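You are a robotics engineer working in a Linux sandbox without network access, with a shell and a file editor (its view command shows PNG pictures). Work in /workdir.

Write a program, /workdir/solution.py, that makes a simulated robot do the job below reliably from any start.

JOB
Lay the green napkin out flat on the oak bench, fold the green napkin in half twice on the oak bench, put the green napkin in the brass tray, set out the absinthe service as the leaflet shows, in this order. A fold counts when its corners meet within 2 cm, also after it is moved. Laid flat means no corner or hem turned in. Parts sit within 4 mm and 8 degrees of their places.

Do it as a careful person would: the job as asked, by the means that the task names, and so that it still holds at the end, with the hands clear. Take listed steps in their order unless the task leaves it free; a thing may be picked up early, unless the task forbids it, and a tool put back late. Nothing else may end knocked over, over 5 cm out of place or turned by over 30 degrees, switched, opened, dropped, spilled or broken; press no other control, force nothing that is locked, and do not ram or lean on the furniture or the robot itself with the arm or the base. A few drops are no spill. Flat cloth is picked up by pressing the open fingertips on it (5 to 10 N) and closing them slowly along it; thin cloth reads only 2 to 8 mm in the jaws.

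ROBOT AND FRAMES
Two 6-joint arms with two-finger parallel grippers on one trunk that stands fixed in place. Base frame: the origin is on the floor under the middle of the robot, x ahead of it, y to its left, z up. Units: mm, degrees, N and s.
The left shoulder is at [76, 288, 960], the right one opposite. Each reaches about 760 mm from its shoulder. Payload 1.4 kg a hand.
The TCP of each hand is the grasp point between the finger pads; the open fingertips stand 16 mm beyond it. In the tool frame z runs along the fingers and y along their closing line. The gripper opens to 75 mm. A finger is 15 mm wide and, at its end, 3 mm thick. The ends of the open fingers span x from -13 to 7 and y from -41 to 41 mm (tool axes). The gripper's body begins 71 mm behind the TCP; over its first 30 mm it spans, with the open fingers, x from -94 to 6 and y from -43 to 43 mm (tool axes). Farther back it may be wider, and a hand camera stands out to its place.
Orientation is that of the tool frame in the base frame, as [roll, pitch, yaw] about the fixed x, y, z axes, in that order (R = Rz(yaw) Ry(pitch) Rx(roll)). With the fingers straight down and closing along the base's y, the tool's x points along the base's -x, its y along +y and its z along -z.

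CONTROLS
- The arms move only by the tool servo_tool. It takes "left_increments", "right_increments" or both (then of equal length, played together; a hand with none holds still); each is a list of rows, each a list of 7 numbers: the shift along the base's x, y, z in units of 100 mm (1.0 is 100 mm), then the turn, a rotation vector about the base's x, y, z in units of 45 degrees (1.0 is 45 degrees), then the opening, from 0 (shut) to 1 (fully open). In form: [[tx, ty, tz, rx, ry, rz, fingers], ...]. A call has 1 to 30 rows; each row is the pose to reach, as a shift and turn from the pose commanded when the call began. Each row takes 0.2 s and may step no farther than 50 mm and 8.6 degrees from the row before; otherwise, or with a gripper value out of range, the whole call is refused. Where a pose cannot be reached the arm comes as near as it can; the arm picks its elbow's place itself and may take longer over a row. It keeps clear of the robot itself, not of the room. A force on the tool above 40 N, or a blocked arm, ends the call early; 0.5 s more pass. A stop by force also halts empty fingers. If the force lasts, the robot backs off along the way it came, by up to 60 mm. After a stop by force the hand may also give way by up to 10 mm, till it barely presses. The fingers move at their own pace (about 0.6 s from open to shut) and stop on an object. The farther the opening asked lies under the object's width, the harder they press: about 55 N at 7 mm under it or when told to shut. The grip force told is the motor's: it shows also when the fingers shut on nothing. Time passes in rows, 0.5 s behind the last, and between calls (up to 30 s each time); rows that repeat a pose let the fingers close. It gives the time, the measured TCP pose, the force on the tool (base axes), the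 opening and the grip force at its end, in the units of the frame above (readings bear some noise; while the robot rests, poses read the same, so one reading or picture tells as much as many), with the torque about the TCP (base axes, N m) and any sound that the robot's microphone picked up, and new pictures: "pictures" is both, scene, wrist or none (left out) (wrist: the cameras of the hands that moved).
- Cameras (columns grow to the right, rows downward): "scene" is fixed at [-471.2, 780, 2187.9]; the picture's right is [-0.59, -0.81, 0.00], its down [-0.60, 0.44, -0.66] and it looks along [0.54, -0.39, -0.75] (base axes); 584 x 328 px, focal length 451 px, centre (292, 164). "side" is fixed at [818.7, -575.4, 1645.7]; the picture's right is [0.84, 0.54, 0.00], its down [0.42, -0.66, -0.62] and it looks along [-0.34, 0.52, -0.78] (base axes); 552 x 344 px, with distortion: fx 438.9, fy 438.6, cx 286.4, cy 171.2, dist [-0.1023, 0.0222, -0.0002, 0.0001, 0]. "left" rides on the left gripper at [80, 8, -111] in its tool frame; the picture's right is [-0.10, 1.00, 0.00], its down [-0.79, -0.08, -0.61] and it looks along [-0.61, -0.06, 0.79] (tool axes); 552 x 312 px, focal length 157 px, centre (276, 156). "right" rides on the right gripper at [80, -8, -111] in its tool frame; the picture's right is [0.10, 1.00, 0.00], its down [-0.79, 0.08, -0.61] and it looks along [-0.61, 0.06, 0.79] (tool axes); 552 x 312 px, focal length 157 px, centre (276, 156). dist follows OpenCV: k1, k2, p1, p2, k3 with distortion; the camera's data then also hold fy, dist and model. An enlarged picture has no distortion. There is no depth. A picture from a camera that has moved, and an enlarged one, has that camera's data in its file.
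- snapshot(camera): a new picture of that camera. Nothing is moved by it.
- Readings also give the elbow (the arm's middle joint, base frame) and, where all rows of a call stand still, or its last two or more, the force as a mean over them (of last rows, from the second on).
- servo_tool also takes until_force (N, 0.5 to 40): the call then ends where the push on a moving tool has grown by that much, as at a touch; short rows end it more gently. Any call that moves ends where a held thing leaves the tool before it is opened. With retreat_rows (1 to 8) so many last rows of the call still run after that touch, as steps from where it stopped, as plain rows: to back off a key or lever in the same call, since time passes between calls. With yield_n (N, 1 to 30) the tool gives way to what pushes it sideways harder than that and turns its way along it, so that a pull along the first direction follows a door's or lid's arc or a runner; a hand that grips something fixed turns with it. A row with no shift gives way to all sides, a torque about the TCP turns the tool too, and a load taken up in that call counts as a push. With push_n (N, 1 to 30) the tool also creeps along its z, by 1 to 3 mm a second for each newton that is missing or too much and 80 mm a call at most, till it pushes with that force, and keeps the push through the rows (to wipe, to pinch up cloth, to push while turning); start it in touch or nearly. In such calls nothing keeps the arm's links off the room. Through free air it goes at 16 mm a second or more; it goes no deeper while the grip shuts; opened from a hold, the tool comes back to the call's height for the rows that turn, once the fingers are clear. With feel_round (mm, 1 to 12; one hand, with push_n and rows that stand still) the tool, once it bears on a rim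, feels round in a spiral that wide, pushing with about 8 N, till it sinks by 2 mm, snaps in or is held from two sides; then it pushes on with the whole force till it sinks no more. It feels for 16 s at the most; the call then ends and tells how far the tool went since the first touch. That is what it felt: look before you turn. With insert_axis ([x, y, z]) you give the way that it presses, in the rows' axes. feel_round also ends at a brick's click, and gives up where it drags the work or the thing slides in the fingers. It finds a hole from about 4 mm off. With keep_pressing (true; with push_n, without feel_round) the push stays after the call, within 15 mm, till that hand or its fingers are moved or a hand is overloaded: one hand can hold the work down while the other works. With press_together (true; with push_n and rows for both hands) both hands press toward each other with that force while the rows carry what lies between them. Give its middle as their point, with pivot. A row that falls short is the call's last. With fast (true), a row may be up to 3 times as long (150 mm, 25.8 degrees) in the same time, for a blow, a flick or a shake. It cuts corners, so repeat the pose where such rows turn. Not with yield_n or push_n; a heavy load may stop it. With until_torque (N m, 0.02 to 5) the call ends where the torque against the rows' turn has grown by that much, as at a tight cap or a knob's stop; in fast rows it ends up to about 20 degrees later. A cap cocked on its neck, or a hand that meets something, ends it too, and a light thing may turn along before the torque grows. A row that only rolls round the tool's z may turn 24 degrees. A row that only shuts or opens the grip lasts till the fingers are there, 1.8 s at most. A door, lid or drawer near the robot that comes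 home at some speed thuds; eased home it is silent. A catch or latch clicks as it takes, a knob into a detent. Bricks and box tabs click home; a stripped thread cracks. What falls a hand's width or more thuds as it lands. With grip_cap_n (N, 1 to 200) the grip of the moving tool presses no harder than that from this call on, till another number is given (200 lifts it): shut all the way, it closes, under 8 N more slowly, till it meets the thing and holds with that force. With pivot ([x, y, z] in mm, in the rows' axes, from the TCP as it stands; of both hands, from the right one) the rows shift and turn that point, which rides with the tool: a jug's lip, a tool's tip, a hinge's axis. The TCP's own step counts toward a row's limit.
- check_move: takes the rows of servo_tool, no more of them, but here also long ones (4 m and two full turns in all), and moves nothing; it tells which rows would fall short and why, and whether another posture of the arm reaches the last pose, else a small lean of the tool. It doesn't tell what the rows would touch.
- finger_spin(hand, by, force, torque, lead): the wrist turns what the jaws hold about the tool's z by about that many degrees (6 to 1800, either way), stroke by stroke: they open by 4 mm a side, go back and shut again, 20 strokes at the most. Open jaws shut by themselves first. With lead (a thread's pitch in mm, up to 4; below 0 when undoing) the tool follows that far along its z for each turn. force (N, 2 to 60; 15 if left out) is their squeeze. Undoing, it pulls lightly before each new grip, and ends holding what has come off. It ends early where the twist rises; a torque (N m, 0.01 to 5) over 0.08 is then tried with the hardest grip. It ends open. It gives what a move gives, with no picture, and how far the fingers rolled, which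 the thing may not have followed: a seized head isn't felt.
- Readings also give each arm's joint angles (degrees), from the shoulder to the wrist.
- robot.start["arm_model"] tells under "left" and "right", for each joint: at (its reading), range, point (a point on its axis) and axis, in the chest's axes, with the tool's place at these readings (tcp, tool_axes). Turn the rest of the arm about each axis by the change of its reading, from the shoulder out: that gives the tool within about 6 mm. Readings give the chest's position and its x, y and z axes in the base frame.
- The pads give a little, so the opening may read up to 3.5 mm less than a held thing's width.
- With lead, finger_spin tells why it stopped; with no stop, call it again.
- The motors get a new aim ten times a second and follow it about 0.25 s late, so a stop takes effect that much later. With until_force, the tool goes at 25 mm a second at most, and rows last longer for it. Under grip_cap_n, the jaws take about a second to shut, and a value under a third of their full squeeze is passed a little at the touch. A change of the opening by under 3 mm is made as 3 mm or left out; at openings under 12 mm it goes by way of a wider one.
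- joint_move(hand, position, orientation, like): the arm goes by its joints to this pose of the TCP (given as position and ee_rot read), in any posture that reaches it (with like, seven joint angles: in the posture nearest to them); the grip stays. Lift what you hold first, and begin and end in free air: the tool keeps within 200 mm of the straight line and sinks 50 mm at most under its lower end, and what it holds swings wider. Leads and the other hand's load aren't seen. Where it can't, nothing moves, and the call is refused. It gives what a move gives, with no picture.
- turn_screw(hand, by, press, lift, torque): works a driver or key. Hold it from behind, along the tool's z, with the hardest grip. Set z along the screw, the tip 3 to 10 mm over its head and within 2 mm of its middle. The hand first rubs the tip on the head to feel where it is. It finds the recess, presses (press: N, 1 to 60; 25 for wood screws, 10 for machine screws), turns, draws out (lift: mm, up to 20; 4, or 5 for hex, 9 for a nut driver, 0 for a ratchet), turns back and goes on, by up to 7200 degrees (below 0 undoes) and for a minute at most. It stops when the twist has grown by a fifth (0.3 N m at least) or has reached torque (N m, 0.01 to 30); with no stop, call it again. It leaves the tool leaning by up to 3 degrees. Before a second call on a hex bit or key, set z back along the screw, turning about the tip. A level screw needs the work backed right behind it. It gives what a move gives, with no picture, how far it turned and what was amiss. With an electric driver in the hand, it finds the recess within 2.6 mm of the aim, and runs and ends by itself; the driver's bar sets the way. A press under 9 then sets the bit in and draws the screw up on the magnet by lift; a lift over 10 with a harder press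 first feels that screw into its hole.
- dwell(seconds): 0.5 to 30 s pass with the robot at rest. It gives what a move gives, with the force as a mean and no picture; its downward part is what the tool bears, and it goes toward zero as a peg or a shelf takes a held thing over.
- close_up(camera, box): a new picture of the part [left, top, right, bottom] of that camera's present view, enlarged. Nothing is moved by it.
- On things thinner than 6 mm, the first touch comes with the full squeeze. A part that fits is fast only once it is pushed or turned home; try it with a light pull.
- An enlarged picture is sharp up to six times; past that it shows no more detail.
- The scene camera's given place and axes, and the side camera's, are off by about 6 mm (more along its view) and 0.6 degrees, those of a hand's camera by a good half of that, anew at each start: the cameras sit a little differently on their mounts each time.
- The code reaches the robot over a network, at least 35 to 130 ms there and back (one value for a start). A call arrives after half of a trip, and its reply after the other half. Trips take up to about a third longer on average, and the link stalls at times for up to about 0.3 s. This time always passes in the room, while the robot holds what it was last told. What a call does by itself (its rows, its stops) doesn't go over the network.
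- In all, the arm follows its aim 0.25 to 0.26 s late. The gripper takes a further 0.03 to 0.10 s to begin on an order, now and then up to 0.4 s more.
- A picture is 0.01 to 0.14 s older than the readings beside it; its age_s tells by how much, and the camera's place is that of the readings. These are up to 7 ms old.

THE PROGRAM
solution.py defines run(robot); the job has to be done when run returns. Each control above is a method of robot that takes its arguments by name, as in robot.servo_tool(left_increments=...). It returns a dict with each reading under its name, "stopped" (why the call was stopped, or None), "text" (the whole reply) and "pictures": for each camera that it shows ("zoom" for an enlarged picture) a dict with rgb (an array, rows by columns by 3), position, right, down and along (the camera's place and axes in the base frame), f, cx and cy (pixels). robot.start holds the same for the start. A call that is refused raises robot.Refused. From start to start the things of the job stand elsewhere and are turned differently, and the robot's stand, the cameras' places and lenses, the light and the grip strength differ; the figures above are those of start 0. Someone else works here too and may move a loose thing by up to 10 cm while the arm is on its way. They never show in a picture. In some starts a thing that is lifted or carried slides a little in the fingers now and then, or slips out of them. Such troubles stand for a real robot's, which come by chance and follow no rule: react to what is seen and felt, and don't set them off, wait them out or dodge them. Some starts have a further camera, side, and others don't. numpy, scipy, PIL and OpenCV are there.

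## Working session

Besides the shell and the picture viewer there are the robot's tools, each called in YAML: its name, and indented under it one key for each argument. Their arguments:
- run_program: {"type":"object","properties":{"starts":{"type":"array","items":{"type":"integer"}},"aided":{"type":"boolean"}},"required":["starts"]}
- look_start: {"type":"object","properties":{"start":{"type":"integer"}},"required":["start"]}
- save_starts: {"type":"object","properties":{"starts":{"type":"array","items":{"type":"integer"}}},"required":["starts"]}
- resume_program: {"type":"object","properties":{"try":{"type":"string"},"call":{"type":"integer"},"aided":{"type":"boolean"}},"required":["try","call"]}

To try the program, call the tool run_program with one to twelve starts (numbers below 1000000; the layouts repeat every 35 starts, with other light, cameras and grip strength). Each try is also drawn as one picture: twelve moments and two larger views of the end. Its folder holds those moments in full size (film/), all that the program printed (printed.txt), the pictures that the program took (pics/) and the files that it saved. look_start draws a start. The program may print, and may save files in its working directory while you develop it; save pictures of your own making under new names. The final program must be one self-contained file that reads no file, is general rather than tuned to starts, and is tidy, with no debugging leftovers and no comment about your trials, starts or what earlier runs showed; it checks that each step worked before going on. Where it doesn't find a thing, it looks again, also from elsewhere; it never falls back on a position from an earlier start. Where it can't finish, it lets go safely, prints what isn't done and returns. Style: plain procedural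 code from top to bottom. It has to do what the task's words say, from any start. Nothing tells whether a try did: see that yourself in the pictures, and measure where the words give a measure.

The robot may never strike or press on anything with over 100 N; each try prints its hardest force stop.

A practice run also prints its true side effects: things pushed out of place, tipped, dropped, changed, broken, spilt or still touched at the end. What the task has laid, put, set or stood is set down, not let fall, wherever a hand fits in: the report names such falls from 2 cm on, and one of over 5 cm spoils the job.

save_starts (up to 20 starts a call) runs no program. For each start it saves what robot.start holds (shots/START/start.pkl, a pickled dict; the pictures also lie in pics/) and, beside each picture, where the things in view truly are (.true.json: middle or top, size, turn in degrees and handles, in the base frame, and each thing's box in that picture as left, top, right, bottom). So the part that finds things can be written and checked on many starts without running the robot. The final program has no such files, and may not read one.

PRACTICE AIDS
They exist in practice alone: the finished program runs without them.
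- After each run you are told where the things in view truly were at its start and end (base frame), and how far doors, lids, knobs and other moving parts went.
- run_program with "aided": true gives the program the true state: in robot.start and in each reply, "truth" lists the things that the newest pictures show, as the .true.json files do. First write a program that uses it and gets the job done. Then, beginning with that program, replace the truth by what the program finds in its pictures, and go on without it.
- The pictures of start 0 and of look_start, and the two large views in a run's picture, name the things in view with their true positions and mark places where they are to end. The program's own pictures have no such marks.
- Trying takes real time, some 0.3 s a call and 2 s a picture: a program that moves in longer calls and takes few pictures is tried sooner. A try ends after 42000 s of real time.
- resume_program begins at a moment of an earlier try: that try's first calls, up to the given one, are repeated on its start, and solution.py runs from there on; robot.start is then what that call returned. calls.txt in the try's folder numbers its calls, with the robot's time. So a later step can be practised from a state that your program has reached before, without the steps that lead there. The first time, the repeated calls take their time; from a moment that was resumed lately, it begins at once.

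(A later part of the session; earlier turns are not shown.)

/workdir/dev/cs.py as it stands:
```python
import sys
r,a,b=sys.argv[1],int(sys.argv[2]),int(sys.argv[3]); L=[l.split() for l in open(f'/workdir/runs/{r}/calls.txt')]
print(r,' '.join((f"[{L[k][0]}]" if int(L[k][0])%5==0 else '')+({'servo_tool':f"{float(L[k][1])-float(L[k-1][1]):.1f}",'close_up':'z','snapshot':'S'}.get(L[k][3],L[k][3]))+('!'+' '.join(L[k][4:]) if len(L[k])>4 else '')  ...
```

```bash
cd /workdir/dev; cat src/50_parts.py
```

```text
# ---------------------------------------------------------------- planning the moves of parts

# How wide each part is in the jaws, how hard it is gripped and what it weighs.
GRIPS = {"glass": (57, 35, 1.0), "carafe": (26, 35, 1.0), "miniature": (16, 35, 0.5), "bowl": (56, 25, 0.4), "cube": (16, 9, 0),
         "stopper": (27, 35, 0.2), "stirrer": (12, 35, 0.1)}
PAD = np.array([-3.0, 0, 8])
FINGER = np.array([(x, y, z) for z, back, thick in ((16, -7, 3), (8, -14, 5), (0, -20, 7), (-10, -29, 10), (-20, -37, 14), (-32, -47, 18), (-45, -58, 23), (-58, -70, 27))
                   for x in np.linspace(back, 6, 2 - back // 9) for y in (0, thick / 2, thick)])
HEEL = np.array([(-92, y, z) for y in (-15, 0, 15) for z in (-73, -95)])


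def gape(name):
    """How wide the fingers open to take a part: less inside the bowl, more for one that lies."""
    pose = JOB["things"][name]
    spare = 10 if name == "cube" and pose[0][2] > PLANK_TOP + 40 else 26 if 45 < tilt_of(pose) < 135 else 16
    return min(FULL_OPENING, GRIPS[name][0] + spare)


def room_for_hand(pose, opening, apart):
    """How far the right hand is from the bench and from all things but the named ones."""
    place, axes = pose
    fingers = place + np.concatenate([(FINGER + min(opening, FULL_OPENING) / 2 * Y) * (1, side, 1) for side in (-1, 1)] + [HEEL]) @ axes.T
    body = balls("right", place, axes)[np.r_[HAND_BALLS[:, 2] < -70, [True] * 7]]
    return min([room_for(fingers, apart)] + [(-depth_in(PARTS[name], (body[:, :3] - foot) @ turned) - body[:, 3]).min()
                                             for name, (foot, turned) in JOB["things"].items() if name not in apart])


def ways_to_hold(name, pose, lean, opening, top):
    """The tool's poses from which it can hold a part at this lean to its axis, coming straight down from this height, with their costs."""
    found = []
    for yaw in range(0, 360, 90 if name == "cube" else 10 if 45 < tilt_of(pose) < 135 else 15):
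        axes = pose[1] @ pointing(yaw, lean)
        place = hold_of(name, pose) - axes @ PAD
        place[0] += np.clip(215 - place[0], 0, max(0, (opening - GRIPS[name][0]) / 2 - 5)) * (abs(axes[0, 1]) > 0.9)
        if axes[2, 2] < -0.3 and abs(axes[2, 1]) < 0.45:
            cost = 150 * abs(axes[2, 1]) + 20 * (1 + axes[2, 2]) + max(strain("right", over(place, z), axes, True, [], 55) for z in (place[2], top))
            if cost < 200:
                room = min(room_for_hand((place + up * Z, axes), opening, [name]) for up in (4, 20, 45, 80))
                sight = np.linspace(place, place + 35 * Z + axes @ ARM["right"]["mount"][0], 20)
                cost += 80 * sum(length(place - where) < 15 and length(turn_of(axes @ turned.T)) < 13 for where, turned in JOB["blocked"])
                found.append((cost + max(0, 9 - room) ** 2 + 3 * np.clip(8 - room_for(sight, [name]), 0, 20), (place, axes)))
    return found


def over(place, z):
    """The place at this height over another; beside the trunk, a little farther out."""
    return at_height(place, z) + max(0, 222 - place[0]) * ramp(z - place[2], 20, 60) * X


def refusal(pose, opening):
    """What it costs that the right hand comes down this near the trunk, where only the robot can tell what it allows."""
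    if min(pose[0][0], within(pose, -150 * Z)[0][0]) > 285:
        return 0
    order = ARM["right"]["order"]
    stops = [pose[0] + (60, 0, 90), over(pose[0], pose[0][2] + 60), pose[0] + 3 * X, pose[0] - 5 * X]
    stops = [joints("right", stop, pose[1]) - ARM["right"]["offset"] for stop in stops]
    (place, axes), (places, all_axes) = forward("right", order), forward("right", [(order + stops[0]) / 2, *stops])
    rows = np.c_[(places - place) / 100, turn_of(all_axes @ axes.T) / 45, np.full(5, opening / FULL_OPENING)]
    short = JOB["robot"].check_move(right_increments=rows.tolist())["text"].partition("fall short:")[2].partition("(")[0]
    return np.inf if "3" in short or "4" in short else 50 * ("5" in short)


def way_across(name, start, end, rise):
    """The lowest good way, as poses of the tool, on which a part is carried between two holds, and its cost."""
    held = (skin(name, JOB["things"][name]) - start[0]) @ start[1]
    ways = []
    for up in range(0, 141, 20):
        height = max(start[0][2] + 45, end[0][2] + rise) + up
        stops = [(over(start[0], height), start[1]), (over(end[0], height), end[1])]
        poses = [stops[0], *line(*stops, 20)]
        room = min(min(room_for(place + held @ axes.T, [name]), room_for_hand((place, axes), GRIPS[name][0], [name])) for place, axes in poses)
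        ways.append((stops, max(strain("right", *pose, True, [], 55) for pose in poses) + max(0, 15 - room) ** 2 + up / 20))
        if room > 15:
            break
    return min(ways, key=lambda way: way[1])


def plan_move(name, goal, rise):
    """The cost of the best move of a part to this pose, its hold and its way. The part comes down by `rise` at least."""
    pose, width = JOB["things"][name], GRIPS[name][0]
    pairs, plans = [], [(np.inf, None, None)]
    leans = range(-170, 181, 10) if tilt_of(pose) + tilt_of(goal) > 45 else range(-30, 41, 10)
    if name == "stirrer" and tilt_of(goal) < 45:  # only at these does the camera see its tip and the socket
        leans = [lean for lean in leans if -10 <= lean <= 60]
    for lean in leans:
        starts = ways_to_hold(name, pose, lean, gape(name), HIGH)
        ends = ways_to_hold(name, goal, lean, width + 8, max(HIGH, hold_of(name, goal)[2] + rise)) if starts else []
        for start_cost, start in starts if ends else []:
            costs = [cost + length(turn_of(end[1] @ start[1].T)) / 20 for cost, end in ends]
            pairs.append((start_cost + min(costs) + abs(lean - 15) / 10, start, ends[np.argmin(costs)][1]))
    for cost, start, end in sorted(pairs, key=lambda pair: pair[0]):
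        limit = min(400, *(plan[0] for plan in plans)) - 8
        if len(plans) > 14 or cost > limit:
            break
        cost += refusal(start, gape(name)) + refusal(end, gape(name))
        if cost < limit:
            way, way_cost = way_across(name, start, end, rise)
            plans.append((cost + way_cost, start, way))
    return min(plans, key=lambda plan: plan[0])


def free_places(name):
    """A few places on the board, apart from each other, with the most room round them for this part."""
    foot, axes = JOB["things"]["board"]
    places = foot + level_grid((-75, -130), (105, 135), 10, PARTS["board"]["box"][2]).reshape(-1, 3) @ axes.T
    room = np.min([-depth_in(PARTS[other], (places + up * Z - where) @ turned) for other, (where, turned) in JOB["things"].items()
                   if other not in (name, "board") for up in (5, 20)], axis=0)
    worth, found = np.minimum(room, extent(name)[0] + 30) - abs(places[:, 0] - 370) / 20, []
    for _ in range(4):
        found.append(places[worth.argmax()])
        worth[length(places - found[-1]) < 70] = -np.inf
    return [place for place in found if room[length(places - place).argmin()] > extent(name)[0] + 6]


def squared(name, pose):
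    """The same pose, told with the part's y level, and for the cube with its topmost face as its top. A slight tilt is left out."""
    middle, axes = within(pose, extent(name)[1] / 2 * Z)
    if name == "cube":
        axes = max(axes @ Rotation.create_group("O").as_matrix(), key=lambda axes: axes[2, 2])
    if tilt_of((middle, axes)) < (7 if name != "stirrer" else 0.5):
        axes = turn(heading(axes[:, 0]) * Z)
        return (middle - 8 * Z if name == "cube" else hold_of(name, pose) - PARTS[name]["hold"] * Z), axes
    if name != "cube":
        axes = turn(heading(axes[:, 2]) * Z) @ turn(tilt_of(pose) * Y)
    return middle - extent(name)[1] / 2 * axes[:, 2], axes


def plan_parking(name):
    """A goal on the board, with the cost, hold and way of the move: upright, or else lying crosswise, as it can best be stood up."""
    places, tilt = free_places(name), tilt_of(JOB["things"][name])
    best = None, np.inf, None, None
    for axes in [STILL] + [turn(bearing * Z) @ turn(np.interp(tilt, (120, 170), (90, 112)) * Y) for bearing in (90, -90) if tilt > 45]:
        points = skin(name, (0 * Z, axes))
        for goal in ((place - at_height(points.mean(0), points[:, 2].min()), axes) for place in places):
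            if best[1] > 35 + tilt_of(goal) and room_for(skin(name, goal), [name, "board"]) > 4:
                cost, hold, way = plan_move(name, goal, 40)
                best = min(best, (goal, cost + tilt_of(goal), hold, way), key=lambda plan: plan[1])
    return best


# ---------------------------------------------------------------- handling the parts

def grips(name):
    return -6 < ARM["right"]["opening"] - GRIPS[name][0] < 4.5 and JOB["reply"]["right_gripper_force"] > 3


def convey(name, *stops, **options):
    """Takes the held part through these poses of the tool. Tells whether it is still in the hand."""
    for stop in stops:
        for _ in range(3):
            if not grips(name) or not move("right", stop, **options)["stopped"]:
                break
    return grips(name)


def open_and_rise():
    """Opens the fingers a little and goes straight up."""
    set_fingers("right", min(ARM["right"]["opening"] + 9, FULL_OPENING), grip_cap_n=200)
    show('right', 'open')  #dev
    raise_by(["right"], 22, 8, push=0 * Z, free=False)
    move("right", over(ARM["right"]["aim"][0], max(HIGH, ARM["right"]["aim"][0][2] + 1)))


def pick_up(name, hold):
    """Takes a part at this hold, if it is still seen there from just over it. Tells whether it is in the hand."""
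    (place, axes), pose, (width, force, weight) = hold, JOB["things"][name], GRIPS[name]
    top = skin(name, pose)[:, 2].max() + 32
    travel({"right": (over(place, max(HIGH, top)), axes)}, gape(name))
    move("right", over(place, top))
    settle("right", 2)
    view = look("right", box_round(skin(name, pose), 8))
    found, score = fit_part(name, pose, [view], [X, Y], [], 3) if seen(view, skin(name, pose)).mean() > 0.5 else (pose, 1)
    log('   seen', (found[0] - pose[0]).round(1), round(score, 2)); sketch([view], {name: found})  #dev
    if score < 0.22 or length(found[0] - pose[0]) > 9:
        return False
    note(name, found)
    place = place + found[0] - pose[0]
    move("right", over(place, top - 8), place + 20 * Z, place, step=10, free=False)
    if length(tool("right")[0] - place) > 6:
        JOB["blocked"].append(hold)
        return False
    set_fingers("right", width + 4, rest=1)
    set_fingers("right", 0, grip_cap_n=force, rest=5)
    show('right', 'shut')  #dev
    place, axes = tool("right")
    JOB["held"] = (found[0] - place) @ axes - (hold_of(name, found) - place) @ axes[:, 1] * Y, axes.T @ found[1]
    return convey(name, (over(place, place[2] + 35), axes), step=10, push=weight * Z, free=False)


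def note_held(pose):
    place, axes = tool("right")
    JOB["held"] = (pose[0] - place) @ axes, axes.T @ pose[1]


def held_pose():
    """Where the part in the hand is."""
    place, axes = tool("right")
    return place + axes @ JOB["held"][0], axes @ JOB["held"][1]


def presenting(name, goal, up):
    """The tool's pose at which the held part is so far over this pose, turned no more than need be."""
    axes = ARM["right"]["aim"][1]
    axes = turn(np.degrees(np.cross(axes @ JOB["held"][1][:, 2], goal[1][:, 2]))) @ axes
    if name == "cube":
        axes = turn(wrap(heading(goal[1][:, 0]) - heading(axes @ JOB["held"][1][:, 0]), 90) * Z) @ axes
    return goal[0] + up * Z - axes @ JOB["held"][0], axes


def swung_to_tip(pose, closing, views):
    """The stirrer's pose, swung about the fingers' closing line till its rod ends where it does in the views."""
    angles = np.arange(-14, 14, 0.15)
    feet, axes = changed("stirrer", pose, np.outer(angles, np.r_[0 * Z, closing]))
    scores = edge_scorer("tip", pose, views, 0.3)(feet, axes)
    beyond = np.interp(angles + 3, angles, ndimage.uniform_filter(scores, 15))
    best = np.argmax(scores - 0.6 * np.maximum(beyond, 0) - 0.02 * np.log1p(angles ** 2))
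    return feet[best], axes[best]


def see_held(name, goal, up):
    """Comes down to so far over the goal, and looks on the way, against two backgrounds, how the part has swung or slid in the fingers."""
    views = []
    for height in (up + 20, up):
        if not convey(name, presenting(name, goal, height), step=20):
            return False
        views.append(look("right", box_round(skin(name, held_pose()), 18 if name == "stirrer" else 8)))
    views[0].update(place=views[1]["place"], axes=views[1]["axes"], tool=views[1]["tool"])
    place, axes = tool("right")  #dev
    closing = tool("right")[1][:, 1]
    across = np.cross(Z, closing)
    shifts = [across] if name == "cube" else [Z, across / 2, closing / 3]
    spins, swings = {"cube": ([], [0]), "stirrer": ([across], [0])}.get(name, ([closing], [0, -11, 11]))
    guesses = [(np.r_[0 * Z, swung * closing], shifts) for swung in swings] + [(np.r_[-slid * Z, 0 * Z], [Z, closing / 3]) for slid in (6, 12)]
    fits = [fit_part(name, changed(name, held_pose(), guess), views, ways, spins, 2.5, 0.3, 0.02) for guess, ways in guesses]
    pose, score = max(fits, key=lambda fit: fit[1] + 0.05 * (fit is fits[0]))
    pose = swung_to_tip(pose, closing, views) if name == "stirrer" else pose
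    log('   held', ((pose[0] - place) @ axes - JOB['held'][0]).round(1), round(score, 2), off(name, pose)); sketch(views[1:], {name: pose})  #dev
    note_held(pose)
    return True


def see_base(name):
    """Looks past the held part at what it is to go on, and notes its pose. Tells whether it is still there."""
    base = SEATS[name][0]
    pose, seat = JOB["things"][base], seat_of(name)[0]
    points = skin(base, pose)
    in_front = {name: held_pose(), **{part: JOB["things"][part] for part in JOB["seated"] if base == "plank"}}
    view = behind(look("right", box_round(points[length(points - seat) < 85], 6)), in_front)
    found, score = fit_part(base, pose, [view], [X, Y], [Z] * (base == "plank"), 2.5, 0.3, 0.01)
    if score < 0.25 and base == "socket":
        found, score = fit_part(base, pose, [view], [X, Y], [], 7, 0.3)
    log('   base', (within(found, SEATS[name][1])[0] - seat).round(1), round(score, 2), off(base, found)); sketch([view], {base: found})  #dev
    if score > 0.25:
        note(base, found)
    return score > 0.25


def hover(name, goal, up):
    """Brings the foot of the held part right over this pose, from above. Returns the pose that it aimed at for that."""
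    aim = goal
    for margin in (0.8, 0.8, 0.8, 0.9, 1.0, 1.2, 1.5, np.inf):
        move("right", presenting(name, aim, up + 14), presenting(name, aim, up), step=8)
        miss = (held_pose()[0] - goal[0]) * [1, 1, 0]
        log('   hover', miss.round(1), round(tilt_of(held_pose()), 1))  #dev
        if length(miss) < margin + 0.5 * (SEATS[name][0] != "plank"):
            return aim
        aim = aim[0] - np.clip(0.3 * miss, -0.6, 0.6), aim[1]
        move("right", presenting(name, aim, up + 8))
        settle("right", 1.0, 2)


def release(name):
    """Lets go of the part that stands on something."""
    note(name, held_pose())
    move("right", tool("right"), push=0 * Z, free=False)
    open_and_rise()


def set_part_down(name, goal):
    """Sets the held part down on a level place. Tells whether it got there."""
    if see_held(name, goal, 20) and convey(name, presenting(name, goal, 8), presenting(name, goal, -2), step=5, free=False):
        release(name)
        return True
    return False


def rod_catches(goal):
    """Starts the stirrer into its socket in short steps, since on the rim it would be levered out of the fingers. Tells whether it stands on the rim."""
    for up in SEATS["stirrer"][2] - np.array([8, 15]):
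        convey("stirrer", presenting("stirrer", goal, up), step=3, free=False)
        miss, closing = held_pose()[0] - goal[0], tool("right")[1][:, 1]
        log('   stage', miss.round(1))  #dev
        if miss[2] > up + 3.3 or length(miss[:2]) > 7:
            swung = np.degrees(np.cross(Z, miss) @ closing / PARTS["stirrer"]["hold"])
            note_held(changed("stirrer", held_pose(), np.r_[0 * Z, swung * closing]))
            return True
    return False


def press_home(name, goal):
    """Lowers the held part into its seat, and pushes it on if it may be sticking part of the way in. Returns its miss."""
    sink = SEATS[name][2]
    aim = hover(name, goal, sink + 5 if sink else 3)
    peek(name, 'hover')  #dev
    if name == "stirrer" and rod_catches(aim):
        return held_pose()[0] - goal[0]
    if sink:
        convey(name, presenting(name, aim, -2.5), step=3, free=False)
    *aside, height = held_pose()[0] - goal[0]
    if height < sink - 1 if name == "stopper" else 2.5 < height < sink - 2.5 and length(aside) < 3.5:
        for force in (8, 16, 27, 3):
            convey(name, presenting(name, goal, held_pose()[0][2] - goal[0][2]), push=-force * Z, free=False, rest=5)
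        log('   press', round(height, 1), (held_pose()[0] - goal[0]).round(1))  #dev
    return held_pose()[0] - goal[0]


def beside_socket():
    """Looks how far the lowered stirrer stands beside its socket. If it is in it, its grey rod hides the brass of the funnel and not that of the wall."""
    pose = JOB["things"]["socket"]
    view = look("right", box_round(skin("socket", pose), 10))
    top = hold_of("socket", fit_part("socket", pose, [view], [X, Y], [], 2.5, 0.3)[0])
    ways = along(heading(view["place"] - top) + np.linspace(-40, 40, 9))
    blueness = (tones(blur(view["rgb"], 2.0)) - JOB["bench"]["right"])[..., 2]
    wall, funnel = (sample(blueness, project(view, points)) for points in (top - 12 * Z + 7 * ways, top - Z / 2 - 4.6 * ways[1:-1]))
    say(np.round([wall.max(), wall.min(), funnel.max()], 2), end=' '); sketch([view], {'socket': (top - 29 * Z, STILL)})  #dev
    return ways[4] * (9 if wall.max() > max(-0.25, wall.min() + 0.3) else -9 if funnel.max() < -0.47 else 0)


def insert(name):
    """Sets the held part into its seat. If it keeps catching on the rim, it is aimed a little to each side in turn."""
    sink, astray = SEATS[name][2], 0 * Z
    for aside in [0 * Z, 0 * Z, *1.7 * along(np.array([0, 120, 240, 60, 180, 300]))]:
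        if not (see_held(name, seat_of(name), sink + 16) and see_base(name)):
            return False
        miss = press_home(name, (seat_of(name)[0] + aside - astray, seat_of(name)[1]))
        log('   down', miss.round(1), JOB['reply']['right_force']); peek(name, 'down')  #dev
        if not grips(name):
            return False
        if miss[2] < (max(2.5, sink / 3) if sink else 7) and length(miss[:2]) < 4 + sink / 6:
            beside = beside_socket() if name == "stirrer" else 0 * Z
            if not beside.any():
                release(name)
                return True
            astray = astray + beside
        convey(name, tool("right"), push=GRIPS[name][2] * Z, free=False)
        convey(name, tool("right")[0] + max(15, sink + 8 - miss[2]) * Z, step=15, free=False)
    return False


def is_seated(name, tries):
    """Looks at a part and what it stands on, and tells whether it is at its seat. Nothing centres the cube, so at first it is judged strictly."""
    seat = seat_of(name)
    points = skin(name, seat) if name != "cube" else skin("bowl", JOB["things"]["bowl"])
    views = close_views(box_round(points, 18), [name, SEATS[name][0]])
    if name == "cube":
        note("bowl", refit("bowl", JOB["things"]["bowl"], views, 2, 0.4, False)[0])
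        seat = seat_of(name)
    pose, score = fit_part(name, seat, views, STILL, STILL[2:] if name == "cube" else STILL[:2], 3, 0.4, 0.005)
    miss = hold_of(name, pose) - hold_of(name, seat)
    skew = length(turn_of(pose[1] @ seat[1].T)) * (name != "stirrer")
    log('seated?', name, miss.round(1), round(skew, 1), round(score, 2)); sketch(views, {name: pose}); peek(name, 'end', False)  #dev
    least, aside, above = {"stopper": (0.35, 5, 8), "stirrer": (0.25, 7.2, 5), "cube": (0.25, 2.2 + tries / 5, 5)}.get(name, (0.25, 5, 5))
    return score > least and skew < 6 and length(miss[:2]) < aside and abs(miss[2]) < above


def park(name):
    """Takes a part to a free place on the board, upright if it can be. Tells whether there was a way to try."""
    goal, cost, hold, way = plan_parking(name)
    log('== park', name, round(min(cost, 999)), *([goal[0].round(), round(tilt_of(goal)), desc('right', *hold), desc('right', *way[1])] if hold else []))  #dev
    if cost < 300 and not (pick_up(name, hold) and convey(name, *way, step=28) and set_part_down(name, goal)):
        open_and_rise()
    return cost < 300


def take_to_seat(name):
    """Takes a part to its seat, or back if it won't go in, or first to a place from where it can. Tells whether it went in."""
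    start = JOB["things"][name]
    cost, hold, way = plan_move(name, seat_of(name), SEATS[name][2] + 36)
    log('== plan', name, round(min(cost, 999)), *([desc('right', *hold), desc('right', *way[1]), round(way[1][0][2])] if hold else []))  #dev
    if cost > 300 or name != "stirrer" and start[0][2] < PLANK_TOP + 40 and (cost > 150 or tilt_of(start) > 30):
        if not park(name):
            raise Unfinished(f"there is no way to take the {name}")
        return False
    if pick_up(name, hold) and convey(name, *way, step=28) and insert(name):
        return True
    if not (convey(name, *way[::-1], step=28) and set_part_down(name, start)):
        open_and_rise()
    return False


def set_out(name):
    """Puts a part at its seat."""
    for tries in range(9):
        if tries or not JOB["seated"]:
            locate("plank")
        locate(name)
        foot, axes = squared(name, JOB["things"][name])
        near = length(foot - seat_of(name)[0]) < 12
        note(name, (at_height(foot, seat_of(name)[0][2]) if near and name == "cube" else foot, axes))
        if near and is_seated(name, tries) or take_to_seat(name) and is_seated(name, tries):
            JOB["seated"].append(name)
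            note(name, seat_of(name))
            return
    raise Unfinished(f"the {name} did not go into its seat")


def in_the_way(name, margin=0):
    """Tells whether a part lies beside the board, where the napkin is to be spread, or the cube so near the plank that it would be hemmed in."""
    points, (foot, axes) = skin(name, JOB["things"][name]), JOB["things"]["board"]
    plank = (points - JOB["things"]["plank"][0]) @ JOB["things"]["plank"][1]
    return ((points - foot) @ axes)[:, 0].min() < margin - 140 or name == "cube" and depth_in(PARTS["plank"], plank).max() > -30 - margin


def clear_bench():
    """Puts the parts that are in the way on free places of the board."""
    for name in SEATS:
        for _ in range(4):
            if name in JOB["things"] and name not in ("glass", "carafe") and not in_the_way(name, 10):
                break
            locate(name)
            note(name, squared(name, JOB["things"][name]))
            if not (in_the_way(name) and park(name)):
                break
```

```bash
cd /workdir/dev; python3 cs.py 142_start1144 470 523; cat zz.py; ls ../runs/142_start1144/pics | grep png | tail -30; cat ../runs/142_start1144/printed.txt; ls ../runs/142_start1144
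```

```text
142_start1144 [470]2.2 1.9 2.1 z 3.0 [475]z 2.3 z 3.0 z [480]3.3 1.7 z 2.4 1.1 [485]2.0 2.4 1.7 2.1 1.6 [490]2.2 1.7 joint_move 2.7 z [495]5.6 z 2.3 z 4.0 [500]z 3.8 S 2.8 S [505]2.7 S 4.4 S 2.4 [510]S 2.8 S 7.6 z [515]4.5 z 4.3 z 3.1 [520]z 2.3 1.7 4.6
import sys
from common import *
cols,w=int(sys.argv[1]),int(sys.argv[2]); ims=[]
for a in sys.argv[3:]:
    r,rg=a.split('@'); lo,hi=map(int,rg.split(':'))
    for f in sorted(glob.glob(f'/workdir/runs/{r}/pics/*.png'),key=lambda f:int(os.path.basename(f).split('_')[0])):
        if lo<=int(os.path.basename(f).split('_')[0])<=hi:
            im=cv2.imread(f)[...,::-1]; im=cv2.resize((255*(im/255.)**.75).astype(np.uint8),(w,int(w*.565)),interpolation=cv2.INTER_AREA); cv2.putText(im,r[-4:]+' '+os.path.basename(f)[:-4],(3,14),0,.45,(255,255,0),1); ims.append(im)
while len(ims)%cols: ims.append(ims[0]*0)
save('z',tile(ims,cols)); print(len(ims))
471_zoom.png
479_zoom.png
481_zoom.png
486_zoom.png
488_zoom.png
490_zoom.png
492_zoom.png
495_zoom.png
503_zoom.png
506_zoom.png
507_zoom.png
523_zoom.png
525_zoom.png
527_zoom.png
529_zoom.png
532_zoom.png
545_zoom.png
547_zoom.png
549_zoom.png
551_zoom.png
553_right.png
555_right.png
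557_right.png
559_right.png
561_right.png
563_right.png
565_zoom.png
567_zoom.png
569_zoom.png
571_zoom.png
Not done: setting out the service (the carafe is not to be seen).
calls.txt
film
film.png
pics
printed.txt
solution.py
```

```bash
cd /workdir/dev; python3 zz.py 4 400 142_start1144@527:571; sed -n 478,496p ../runs/142_start1144/calls.txt
```

```text
20
478 1120.1 s servo_tool
479 1120.2 s close_up
480 1123.5 s servo_tool
481 1125.2 s servo_tool
482 1125.3 s close_up
483 1127.7 s servo_tool
484 1128.8 s servo_tool
485 1130.8 s servo_tool
486 1133.2 s servo_tool
487 1134.9 s servo_tool
488 1137.0 s servo_tool
489 1138.6 s servo_tool
490 1140.8 s servo_tool
491 1142.5 s servo_tool
492 1143.2 s joint_move
493 1145.9 s servo_tool
494 1146.0 s close_up
495 1151.6 s servo_tool
496 1151.7 s close_up
```

View /workdir/view/z.png

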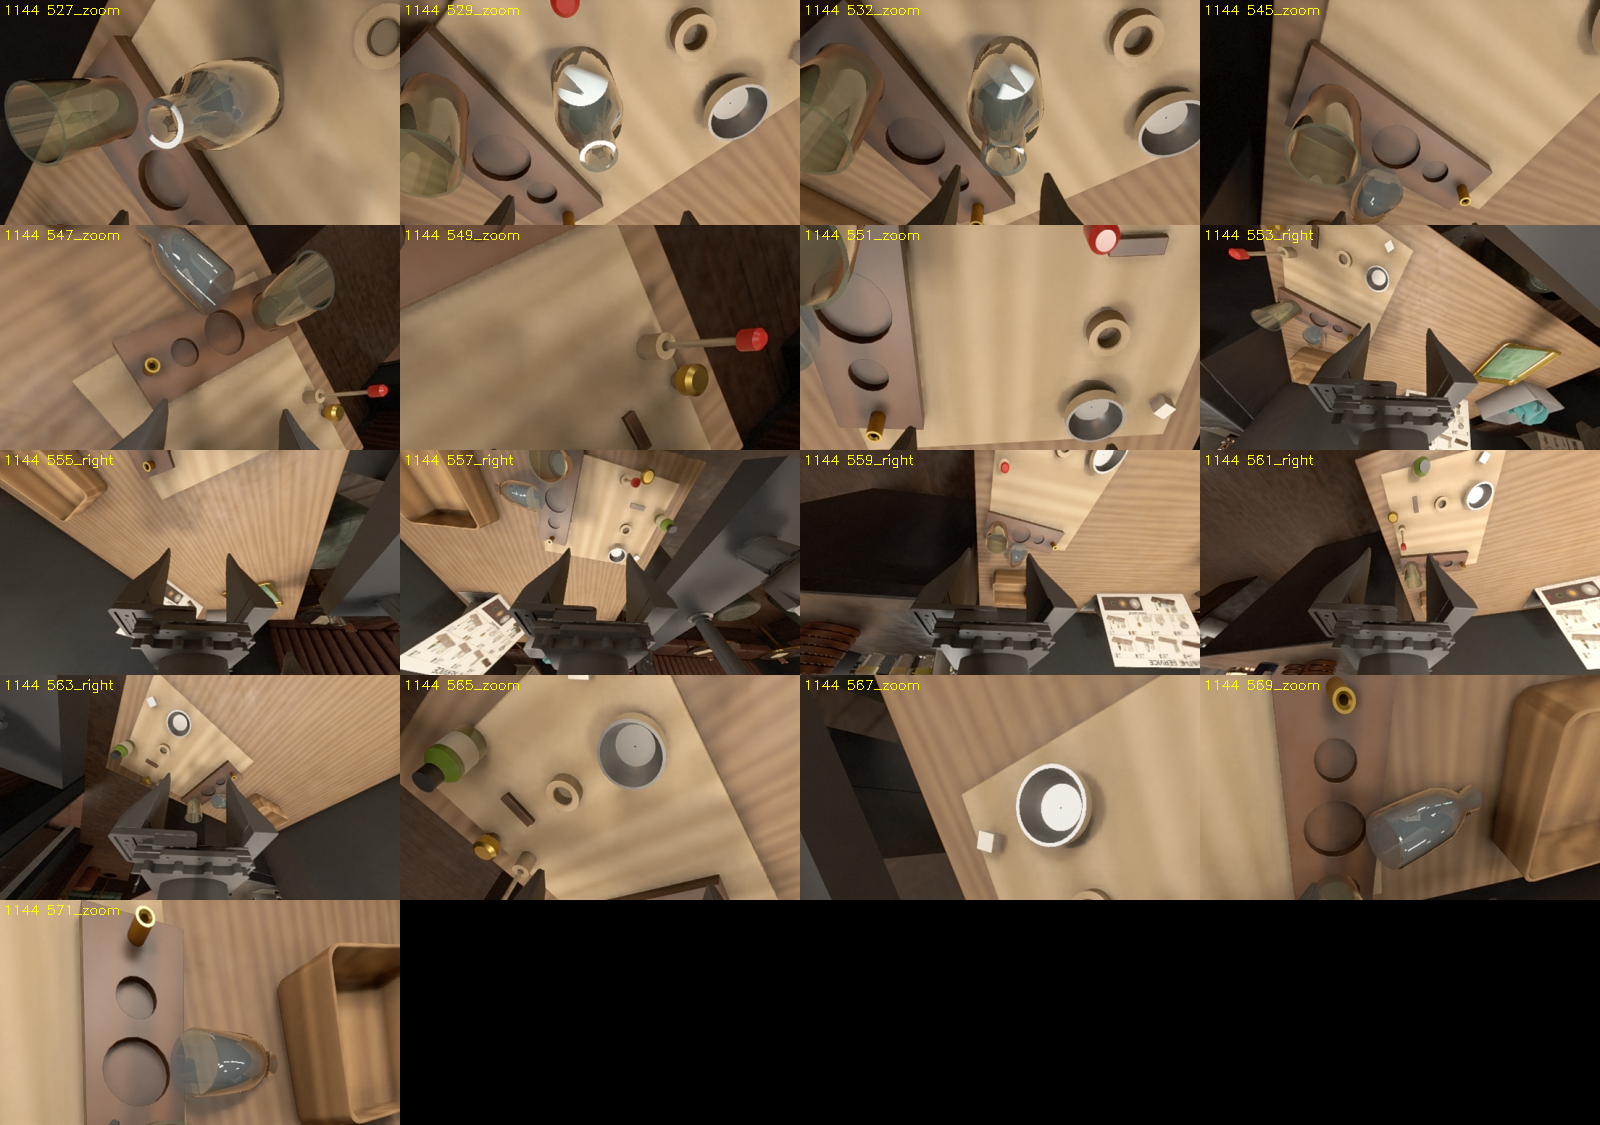

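```bash
cd /workdir/dev; cat src/40_see_parts.py
```

```text
# ---------------------------------------------------------------- seeing the parts

# A part's pose is the middle of its foot and its axes. A round part has a profile of radii and heights, a square one a box.
# Rings are round edges, each a radius and a middle. The fingers take a part at the height `hold`.
PARTS = {
    "board": dict(hold=9, box=(270, 330, 9), rings=[(17, 0, -75, 23), (10, 0, -75, 23), (10.5, 113, -30, 36)]),
    "ring": dict(profile=[(17, 0), (17, 14)]),
    "block": dict(box=(14, 42, 7)),
    "holder": dict(hold=27, profile=[(10.5, 0), (10.5, 27)], rings=[(10.5, 0, 0, 27), (4, 0, 0, 27), (10.5, 0, 0, 0)]),
    "plank": dict(hold=16, box=(230, 80, 16), rings=[(25.3, -78, 0, 16), (27.3, -6, 0, 16), (16.3, 52, 0, 16), (7, 98, 0, 45), (5, 98, 0, 45)]),
    "socket": dict(hold=29, profile=[(7, 0), (7, 29)], rings=[(7, 0, 0, 29), (5, 0, 0, 29), (7, 0, 0, 0)]),
    "glass": dict(hold=72, profile=[(23.5, 0), (24.3, 10), (28.5, 90)], rings=[(28.5, 0, 0, 90), (26, 0, 0, 90), (23.8, 0, 0, 0.5)]),
    "carafe": dict(hold=103, profile=[(24, 0), (26, 3), (26, 58), (24, 70), (19.5, 80), (13, 92), (12.8, 112)],
                   rings=[(12.8, 0, 0, 112), (10, 0, 0, 112), (26, 0, 0, 3)]),
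    "miniature": dict(hold=74, profile=[(13.5, 0), (15, 2), (15, 52), (8.2, 64), (8.2, 80)],
                      rings=[(8.2, 0, 0, 80), (8.2, 0, 0, 64), (15, 0, 0, 52), (15.2, 0, 0, 44), (15.2, 0, 0, 18), (13.5, 0, 0, 0)]),
    "bowl": dict(hold=19, profile=[(19, 0), (24.5, 10.9), (29, 11), (29, 24)], rings=[(29, 0, 0, 24), (26.5, 0, 0, 24), (29, 0, 0, 11)]),
    "cube": dict(hold=13, box=(16, 16, 16), rings=[]),
    "stopper": dict(hold=22, profile=[(7.5, 0), (9, 3), (9, 13.6), (14, 13.7), (14, 27), (10, 31)],
                    rings=[(10, 0, 0, 31), (14, 0, 0, 27), (14, 0, 0, 13.7), (7.5, 0, 0, 0)]),
    "stirrer": dict(hold=110, profile=[(2, 0), (2.7, 2), (2.7, 101), (5, 101.1), (6.5, 103), (6.5, 116), (4, 119)],
                    rings=[(4, 0, 0, 119), (6.5, 0, 0, 116), (6.5, 0, 0, 103), (2.3, 0, 0, 0.5)]),
    "tip": dict(profile=[(2, 0), (2.7, 2), (2.7, 12)], rings=[(2.3, 0, 0, 0.5)]),
}
HOLLOWS = {"glass": dict(profile=[(21, 0), (29, 150)]), "bowl": dict(profile=[(15, 0), (44, 60)])}
FIXTURES = {"ring": ("board", (0, -75, 9)), "block": ("board", (64, -85, 9)), "holder": ("board", (113, -30, 9)), "socket": ("plank", (98, 0, 16))}

# The spot of colour by which a part is found: its height, its radius, its tones and their spread.
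SPOTS = {
    "glass": (50, 22, (-0.1, 0.15, -0.09), (0.9, 0.09, 0.11)),
    "carafe": (45, 20, (-0.25, 0.18, 0.16), (0.8, 0.1, 0.09)),
    "miniature": (54, 11, (-0.5, 0.36, -0.5), (1.2, 0.24, 0.35)),
    "bowl": (17, 24, (0, 0.21, 0.26), (1.2, 0.09, 0.11)),
    "cube": (15, 7, (0.5, 0.23, 0.28), (0.6, 0.11, 0.13)),
    "stopper": (23, 12, (-0.1, -0.05, -0.7), (1.4, 0.2, 0.35)),
    "stirrer": (111, 6, (-1.1, -1.1, 0.05), (1.4, 0.6, 0.4)),
}


def extent(name):
    """A part's greatest radius and its height."""
    part = PARTS[name]
    return np.max(part["profile"], axis=0) if "profile" in part else np.array([length(part["box"][:2]) / 2, part["box"][2]])


def tilt_of(pose):
    return np.degrees(np.arccos(np.clip(pose[1][2, 2], -1, 1)))


def depth_in(part, points):
    """How deep these points, in the part's axes, lie in it; outside, how far they are from it, below 0."""
    if "box" in part:
        beyond = abs(points - part["box"][2] / 2 * Z) - np.array(part["box"]) / 2
    else:
        radii, heights = np.transpose(part["profile"])
        beyond = np.stack([length(points[..., :2]) - np.interp(points[..., 2], heights, radii), abs(points[..., 2] - heights[-1] / 2) - heights[-1] / 2], -1)
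    return -length(np.maximum(beyond, 0)) - np.minimum(beyond.max(-1), 0)


def skin(name, pose):
    """Points all over a part."""
    part = PARTS[name]
    if "box" in part:
        points = np.stack(np.meshgrid(*[np.linspace(-side / 2, side / 2, 2 + side // 15) for side in part["box"]]), -1) + part["box"][2] / 2 * Z
    else:
        radii, heights = np.transpose(part["profile"])
        levels = np.r_[heights, np.arange(0, heights[-1], 12)][:, None, None]
        points = np.interp(levels, heights, radii) * along(np.arange(0, 360, 20)) + levels * Z
    return pose[0] + points.reshape(-1, 3) @ pose[1].T


def contour(part, eye):
    """Points on the edges that a part shows to an eye, and the edges' directions, all in the part's axes."""
    edges = []
    for radius, *middle in part["rings"]:
        angles = np.linspace(0, 360, int(16 + radius), endpoint=False)
        edges.append(np.hstack([radius * along(angles) + middle, along(angles + 90)]))
    if "profile" in part:
        radii, heights = np.transpose(part["profile"])
        levels = np.arange(3.2, heights[-1], 4)[:, None]
        radius = np.interp(levels, heights, radii)
        slope = (np.interp(levels + 0.01, heights, radii) - radius) / 0.01
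        cosines = (radius + slope * (eye[2] - levels))[:, 0] / max(length(eye[:2]), 1)
        for side in (-1, 1):
            out = along(heading(eye) + side * np.degrees(np.arccos(np.clip(cosines, -1, 1))))
            edges.append(np.hstack([radius * out + levels * Z, unit(slope * out + Z)])[abs(cosines) < 1])
    for k, side in enumerate(part.get("box", [])):
        shares = np.stack(np.meshgrid(np.linspace(-0.4, 0.4, 5 + side // 12), (-0.5, 0.5), (-0.5, 0.5)), -1).reshape(-1, 3)
        edges.append(np.hstack([(np.roll(shares, k, 1) + Z / 2) * part["box"], 0 * shares + STILL[k]]))
    points, ways = np.hsplit(np.concatenate(edges), 2)
    shown = depth_in(part, points + unit(eye - points) * np.array([1.5, 4, 8, 13, 20, 30, 45])[:, None, None]).max(0) < 0.3
    return points[shown], ways[shown]


def edge_field(view, sigma):
    """How strongly each pixel of a view lies within some pixels of an edge, as a vector at twice the edge's angle."""
    fields = view.setdefault("fields", {})
    if not fields:
        light = blur(np.log(view["rgb"] + 20.0), 1.0)
        across, down = (cv2.Scharr(light, -1, *order, scale=1 / 32) for order in ((1, 0), (0, 1)))
        field = np.stack([(down ** 2 - across ** 2).sum(2), -2 * (across * down).sum(2)], -1)
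        strength = np.sqrt(length(field))[..., None] + 1e-6
        fields[0] = field / strength / (strength + 0.06)
    step = int(np.clip(round(2 * np.log2(2 * sigma)), 0, 11))
    if step not in fields:
        sigma = 2 ** (step / 2) / 2
        fields[step] = blur(fields[0], sigma) * np.float32(np.hypot(1, sigma / 1.6))
    return fields[step]


def changed(name, pose, changes):
    """The part's poses after these shifts and turns about its hold."""
    hold, axes = PARTS[name]["hold"] * Z, turn(changes[..., 3:]) @ pose[1]
    return pose[0] + pose[1] @ hold + changes[..., :3] - axes @ hold, axes


def edge_scorer(name, pose, views, margin):
    """A function that tells for poses near this one how well the views show the part's edges there, within so many mm."""
    probes = []
    for view in views:
        points, ways = contour(PARTS[name], (view["place"] - pose[0]) @ pose[1])
        places = pose[0] + points @ pose[1].T
        shown = seen(view, places)
        if shown.any():
            across, down = unit(project(view, places + 0.1 * ways @ pose[1].T) - project(view, places))[shown].T
            field = edge_field(view, margin * view["f"] / ((places[shown].mean(0) - view["place"]) @ view["axes"][:, 2]))
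            probes.append((view, field, points[shown], np.c_[across ** 2 - down ** 2, 2 * across * down]))

    def scores(feet, axes):
        found = [(sample(field, project(view, feet[:, None] + points @ axes.transpose(0, 2, 1))) * wanted).sum(2) for view, field, points, wanted in probes]
        return np.tanh(np.hstack(found + [np.zeros((len(feet), 6))])).mean(1)

    return scores


def fit_part(name, pose, views, shifts, spins, reach=4.0, finest=0.4, stay=0.0):
    """The pose at which the views show the part best, and its score, after shifts along some axes and turns about others.

    With `stay`, each change has to gain so much of the score, and a large one a few times that.
    """
    shifts, spins = np.reshape(shifts, (-1, 3)), np.reshape(spins, (-1, 3)) * np.degrees(1 / max(extent(name)[0], 0.7 * PARTS[name]["hold"]))
    freedoms = np.block([[shifts, 0 * shifts], [0 * spins, spins]])
    steps = np.stack(np.meshgrid(*[[0, -1, 1]] * len(freedoms), indexing="ij"), -1).reshape(-1, len(freedoms))
    steps, total = steps[abs(steps).sum(1) <= 3], 0
    leaps = np.kron(np.eye(len(freedoms)), np.linspace(-2.5 * reach, 2.5 * reach, 20)[:, None])
    for size in reach * 0.5 ** np.arange(np.log2(reach / finest * 4)):
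        scorer, changes = edge_scorer(name, pose, views, max(size / 2, finest)), np.r_[size * steps, leaps]
        for _ in range(5):
            feet, axes = changed(name, pose, changes @ freedoms)
            scores = scorer(feet, axes)
            best = np.argmax(scores - stay * np.log1p((total + changes) ** 2 / 4).sum(1))
            pose, total = (feet[best], axes[best]), total + changes[best]
            if best == 0:
                break
    return pose, scores[best]


def refit(name, pose, views, reach=4.0, finest=0.4, tilting=True):
    """Fits a loose part by all the shifts and turns that change its looks."""
    ray = unit(sum(unit(view["place"] - pose[0] - PARTS[name]["hold"] * pose[1][:, 2]) for view in views))
    across = unit(np.cross(ray, X))
    return fit_part(name, pose, views, [1.5 * ray, across, np.cross(ray, across)], pose[1].T[np.array([tilting, tilting, "box" in PARTS[name]])], reach, finest)


def tint_scores(name, points, views):
    """How much more like the part's spot of colour the views look at these points than round them."""
    _, radius, tint, spread = SPOTS[name]
    total, count = np.zeros(points.shape[:-1]), np.zeros(points.shape[:-1])
    for view in views:
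        shown = seen(view, points) & (length(points - view["place"]) < 560)
        if shown.any():
            tone = tones(blur(view["rgb"], 0.7)) - JOB["bench"][view["hand"]]
            like = np.exp(-(((tone - tint) / spread) ** 2).sum(2))
            sigma = max(0.6, 0.5 * radius * view["f"] / np.median((points[shown] - view["place"]) @ view["axes"][:, 2]))
            near, wide = (ndimage.uniform_filter(like, 1 + 2 * round(reach * sigma)) for reach in (1.5, 6))
            total[shown] += sample(np.sqrt(np.maximum(near - wide, 0)), project(view, points[shown]))
            count += shown
    return total / np.maximum(count + 0.5, len(views) / 4)


def first_guesses(name, spot, views):
    """The few best of all the ways in which a part may stand or lie with its spot of colour about there."""
    height, radius = SPOTS[name][:2]
    stands = [turn(yaw * Z) for yaw in ((0, 30, 60) if name == "cube" else (0,))]
    tilt, step, count = {"bowl": (25, 15, 5), "cube": (25, 15, 5), "stopper": (65, 45, 10)}.get(name, (88, 15, 5))
    if spot[2] < BOARD_TOP + extent(name)[0] + 30 or name == "stopper":
        stands += [turn(180 * X)] * (name in ("bowl", "stopper"))
        stands += [turn(yaw * Z) @ turn(tilt * Y) for yaw in range(0, 360, step)]
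    guesses = []
    for axes in stands:
        pose = spot - height * axes[:, 2], axes
        drops = np.array([BENCH, BOARD_TOP, PLANK_TOP - 8, PLANK_TOP]) - skin(name, pose)[:, 2].min()
        drops = drops[abs(drops) < 35] if drops[-1] > -25 else np.arange(-15, 16, 5)
        if len(drops):
            shifts = np.stack(np.meshgrid(*[np.arange(-max(12, radius), max(12, radius) + 1, 4)] * 2, drops, 0, 0, 0), -1).reshape(-1, 6)
            scores = edge_scorer(name, pose, views, 2.5)(*changed(name, pose, shifts))
            guesses.append((scores.max() + (abs(axes[2, 2]) > 0.99), changed(name, pose, shifts[scores.argmax()])))
    return [pose for _, pose in sorted(guesses, key=lambda guess: -guess[0])[:count]]


def sunk(name, pose):
    """How deep a part at this pose would be in the bench, or in the board if it is wholly over that."""
    points, (foot, axes) = skin(name, pose), JOB["things"]["board"]
    on_board = (abs((points - foot) @ axes[:, :2]) < np.array(PARTS["board"]["box"][:2]) / 2).all()
    return (BOARD_TOP if on_board else BENCH) - points[:, 2].min()


def search(name, views, low, high, count=3, guesses=()):
    """Likely poses of a part whose spot of colour lies between these corners, each with its score, the best first."""
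    grid = np.stack(np.meshgrid(*map(np.arange, low, high, np.clip(SPOTS[name][1], 6, 9) * np.array([1, 1, 1.5])), indexing="ij"), -1)
    tints = tint_scores(name, grid, views)
    peaks = (tints == ndimage.maximum_filter(tints, (7, 7, 11))) & (tints > 0.55 * tints.max())
    found = []
    for tint, *spot in sorted(np.c_[tints[peaks], grid[peaks]].tolist(), reverse=True)[:count]:
        near = sorted((view for view in views if seen(view, np.array([spot]))[0]), key=lambda view: length(spot - view["place"]))[:6]
        finest = 0.3 + 0.5 * length(spot - near[0]["place"]) / near[0]["f"]
        fits = [refit(name, pose, near, 3, finest, finest < 0.8 or 10 < tilt_of(pose) < 170) for pose in [*guesses, *first_guesses(name, spot, near)]]
        found += sorted(((pose, score + 0.3 * tint - 0.04 * ramp(tilt_of(pose), 0, 30) - 0.2 * ramp(sunk(name, pose), 4.5, 16))
                         for pose, score in fits), key=lambda fit: -fit[1])[:1]
    return sorted(found, key=lambda fit: -fit[1])


def fit_slab(name, middle, yaws, views):
    """The best pose of the board or the plank about this middle of its top, with one of these headings."""
    return max((refit(name, (middle - extent(name)[1] * Z, turn(yaw * Z)), views, 4, 1.2, False) for yaw in yaws), key=lambda fit: fit[1])


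def find_board(views):
    middle, yaw, _ = pin_rectangle(views, lambda t: ramp(t[..., 1] + 0.25 * t[..., 0], 0.05, 0.15), PARTS["board"]["box"][:2], BOARD_TOP,
                                   (100, -620), (720, 50), range(-120, -59, 4))
    return fit_slab("board", middle, [yaw], views)


def find_plank(views):
    middle, yaw, _ = pin_rectangle(views, lambda t: ramp(t[..., 2] - t[..., 1], 0.03, 0.11) * (t[..., 0] > -1.6), PARTS["plank"]["box"][:2], PLANK_TOP,
                                   (JOB["front"], -620), (760, 50), range(0, 180, 4))
    return fit_slab("plank", middle, [yaw, yaw + 180], views)
```

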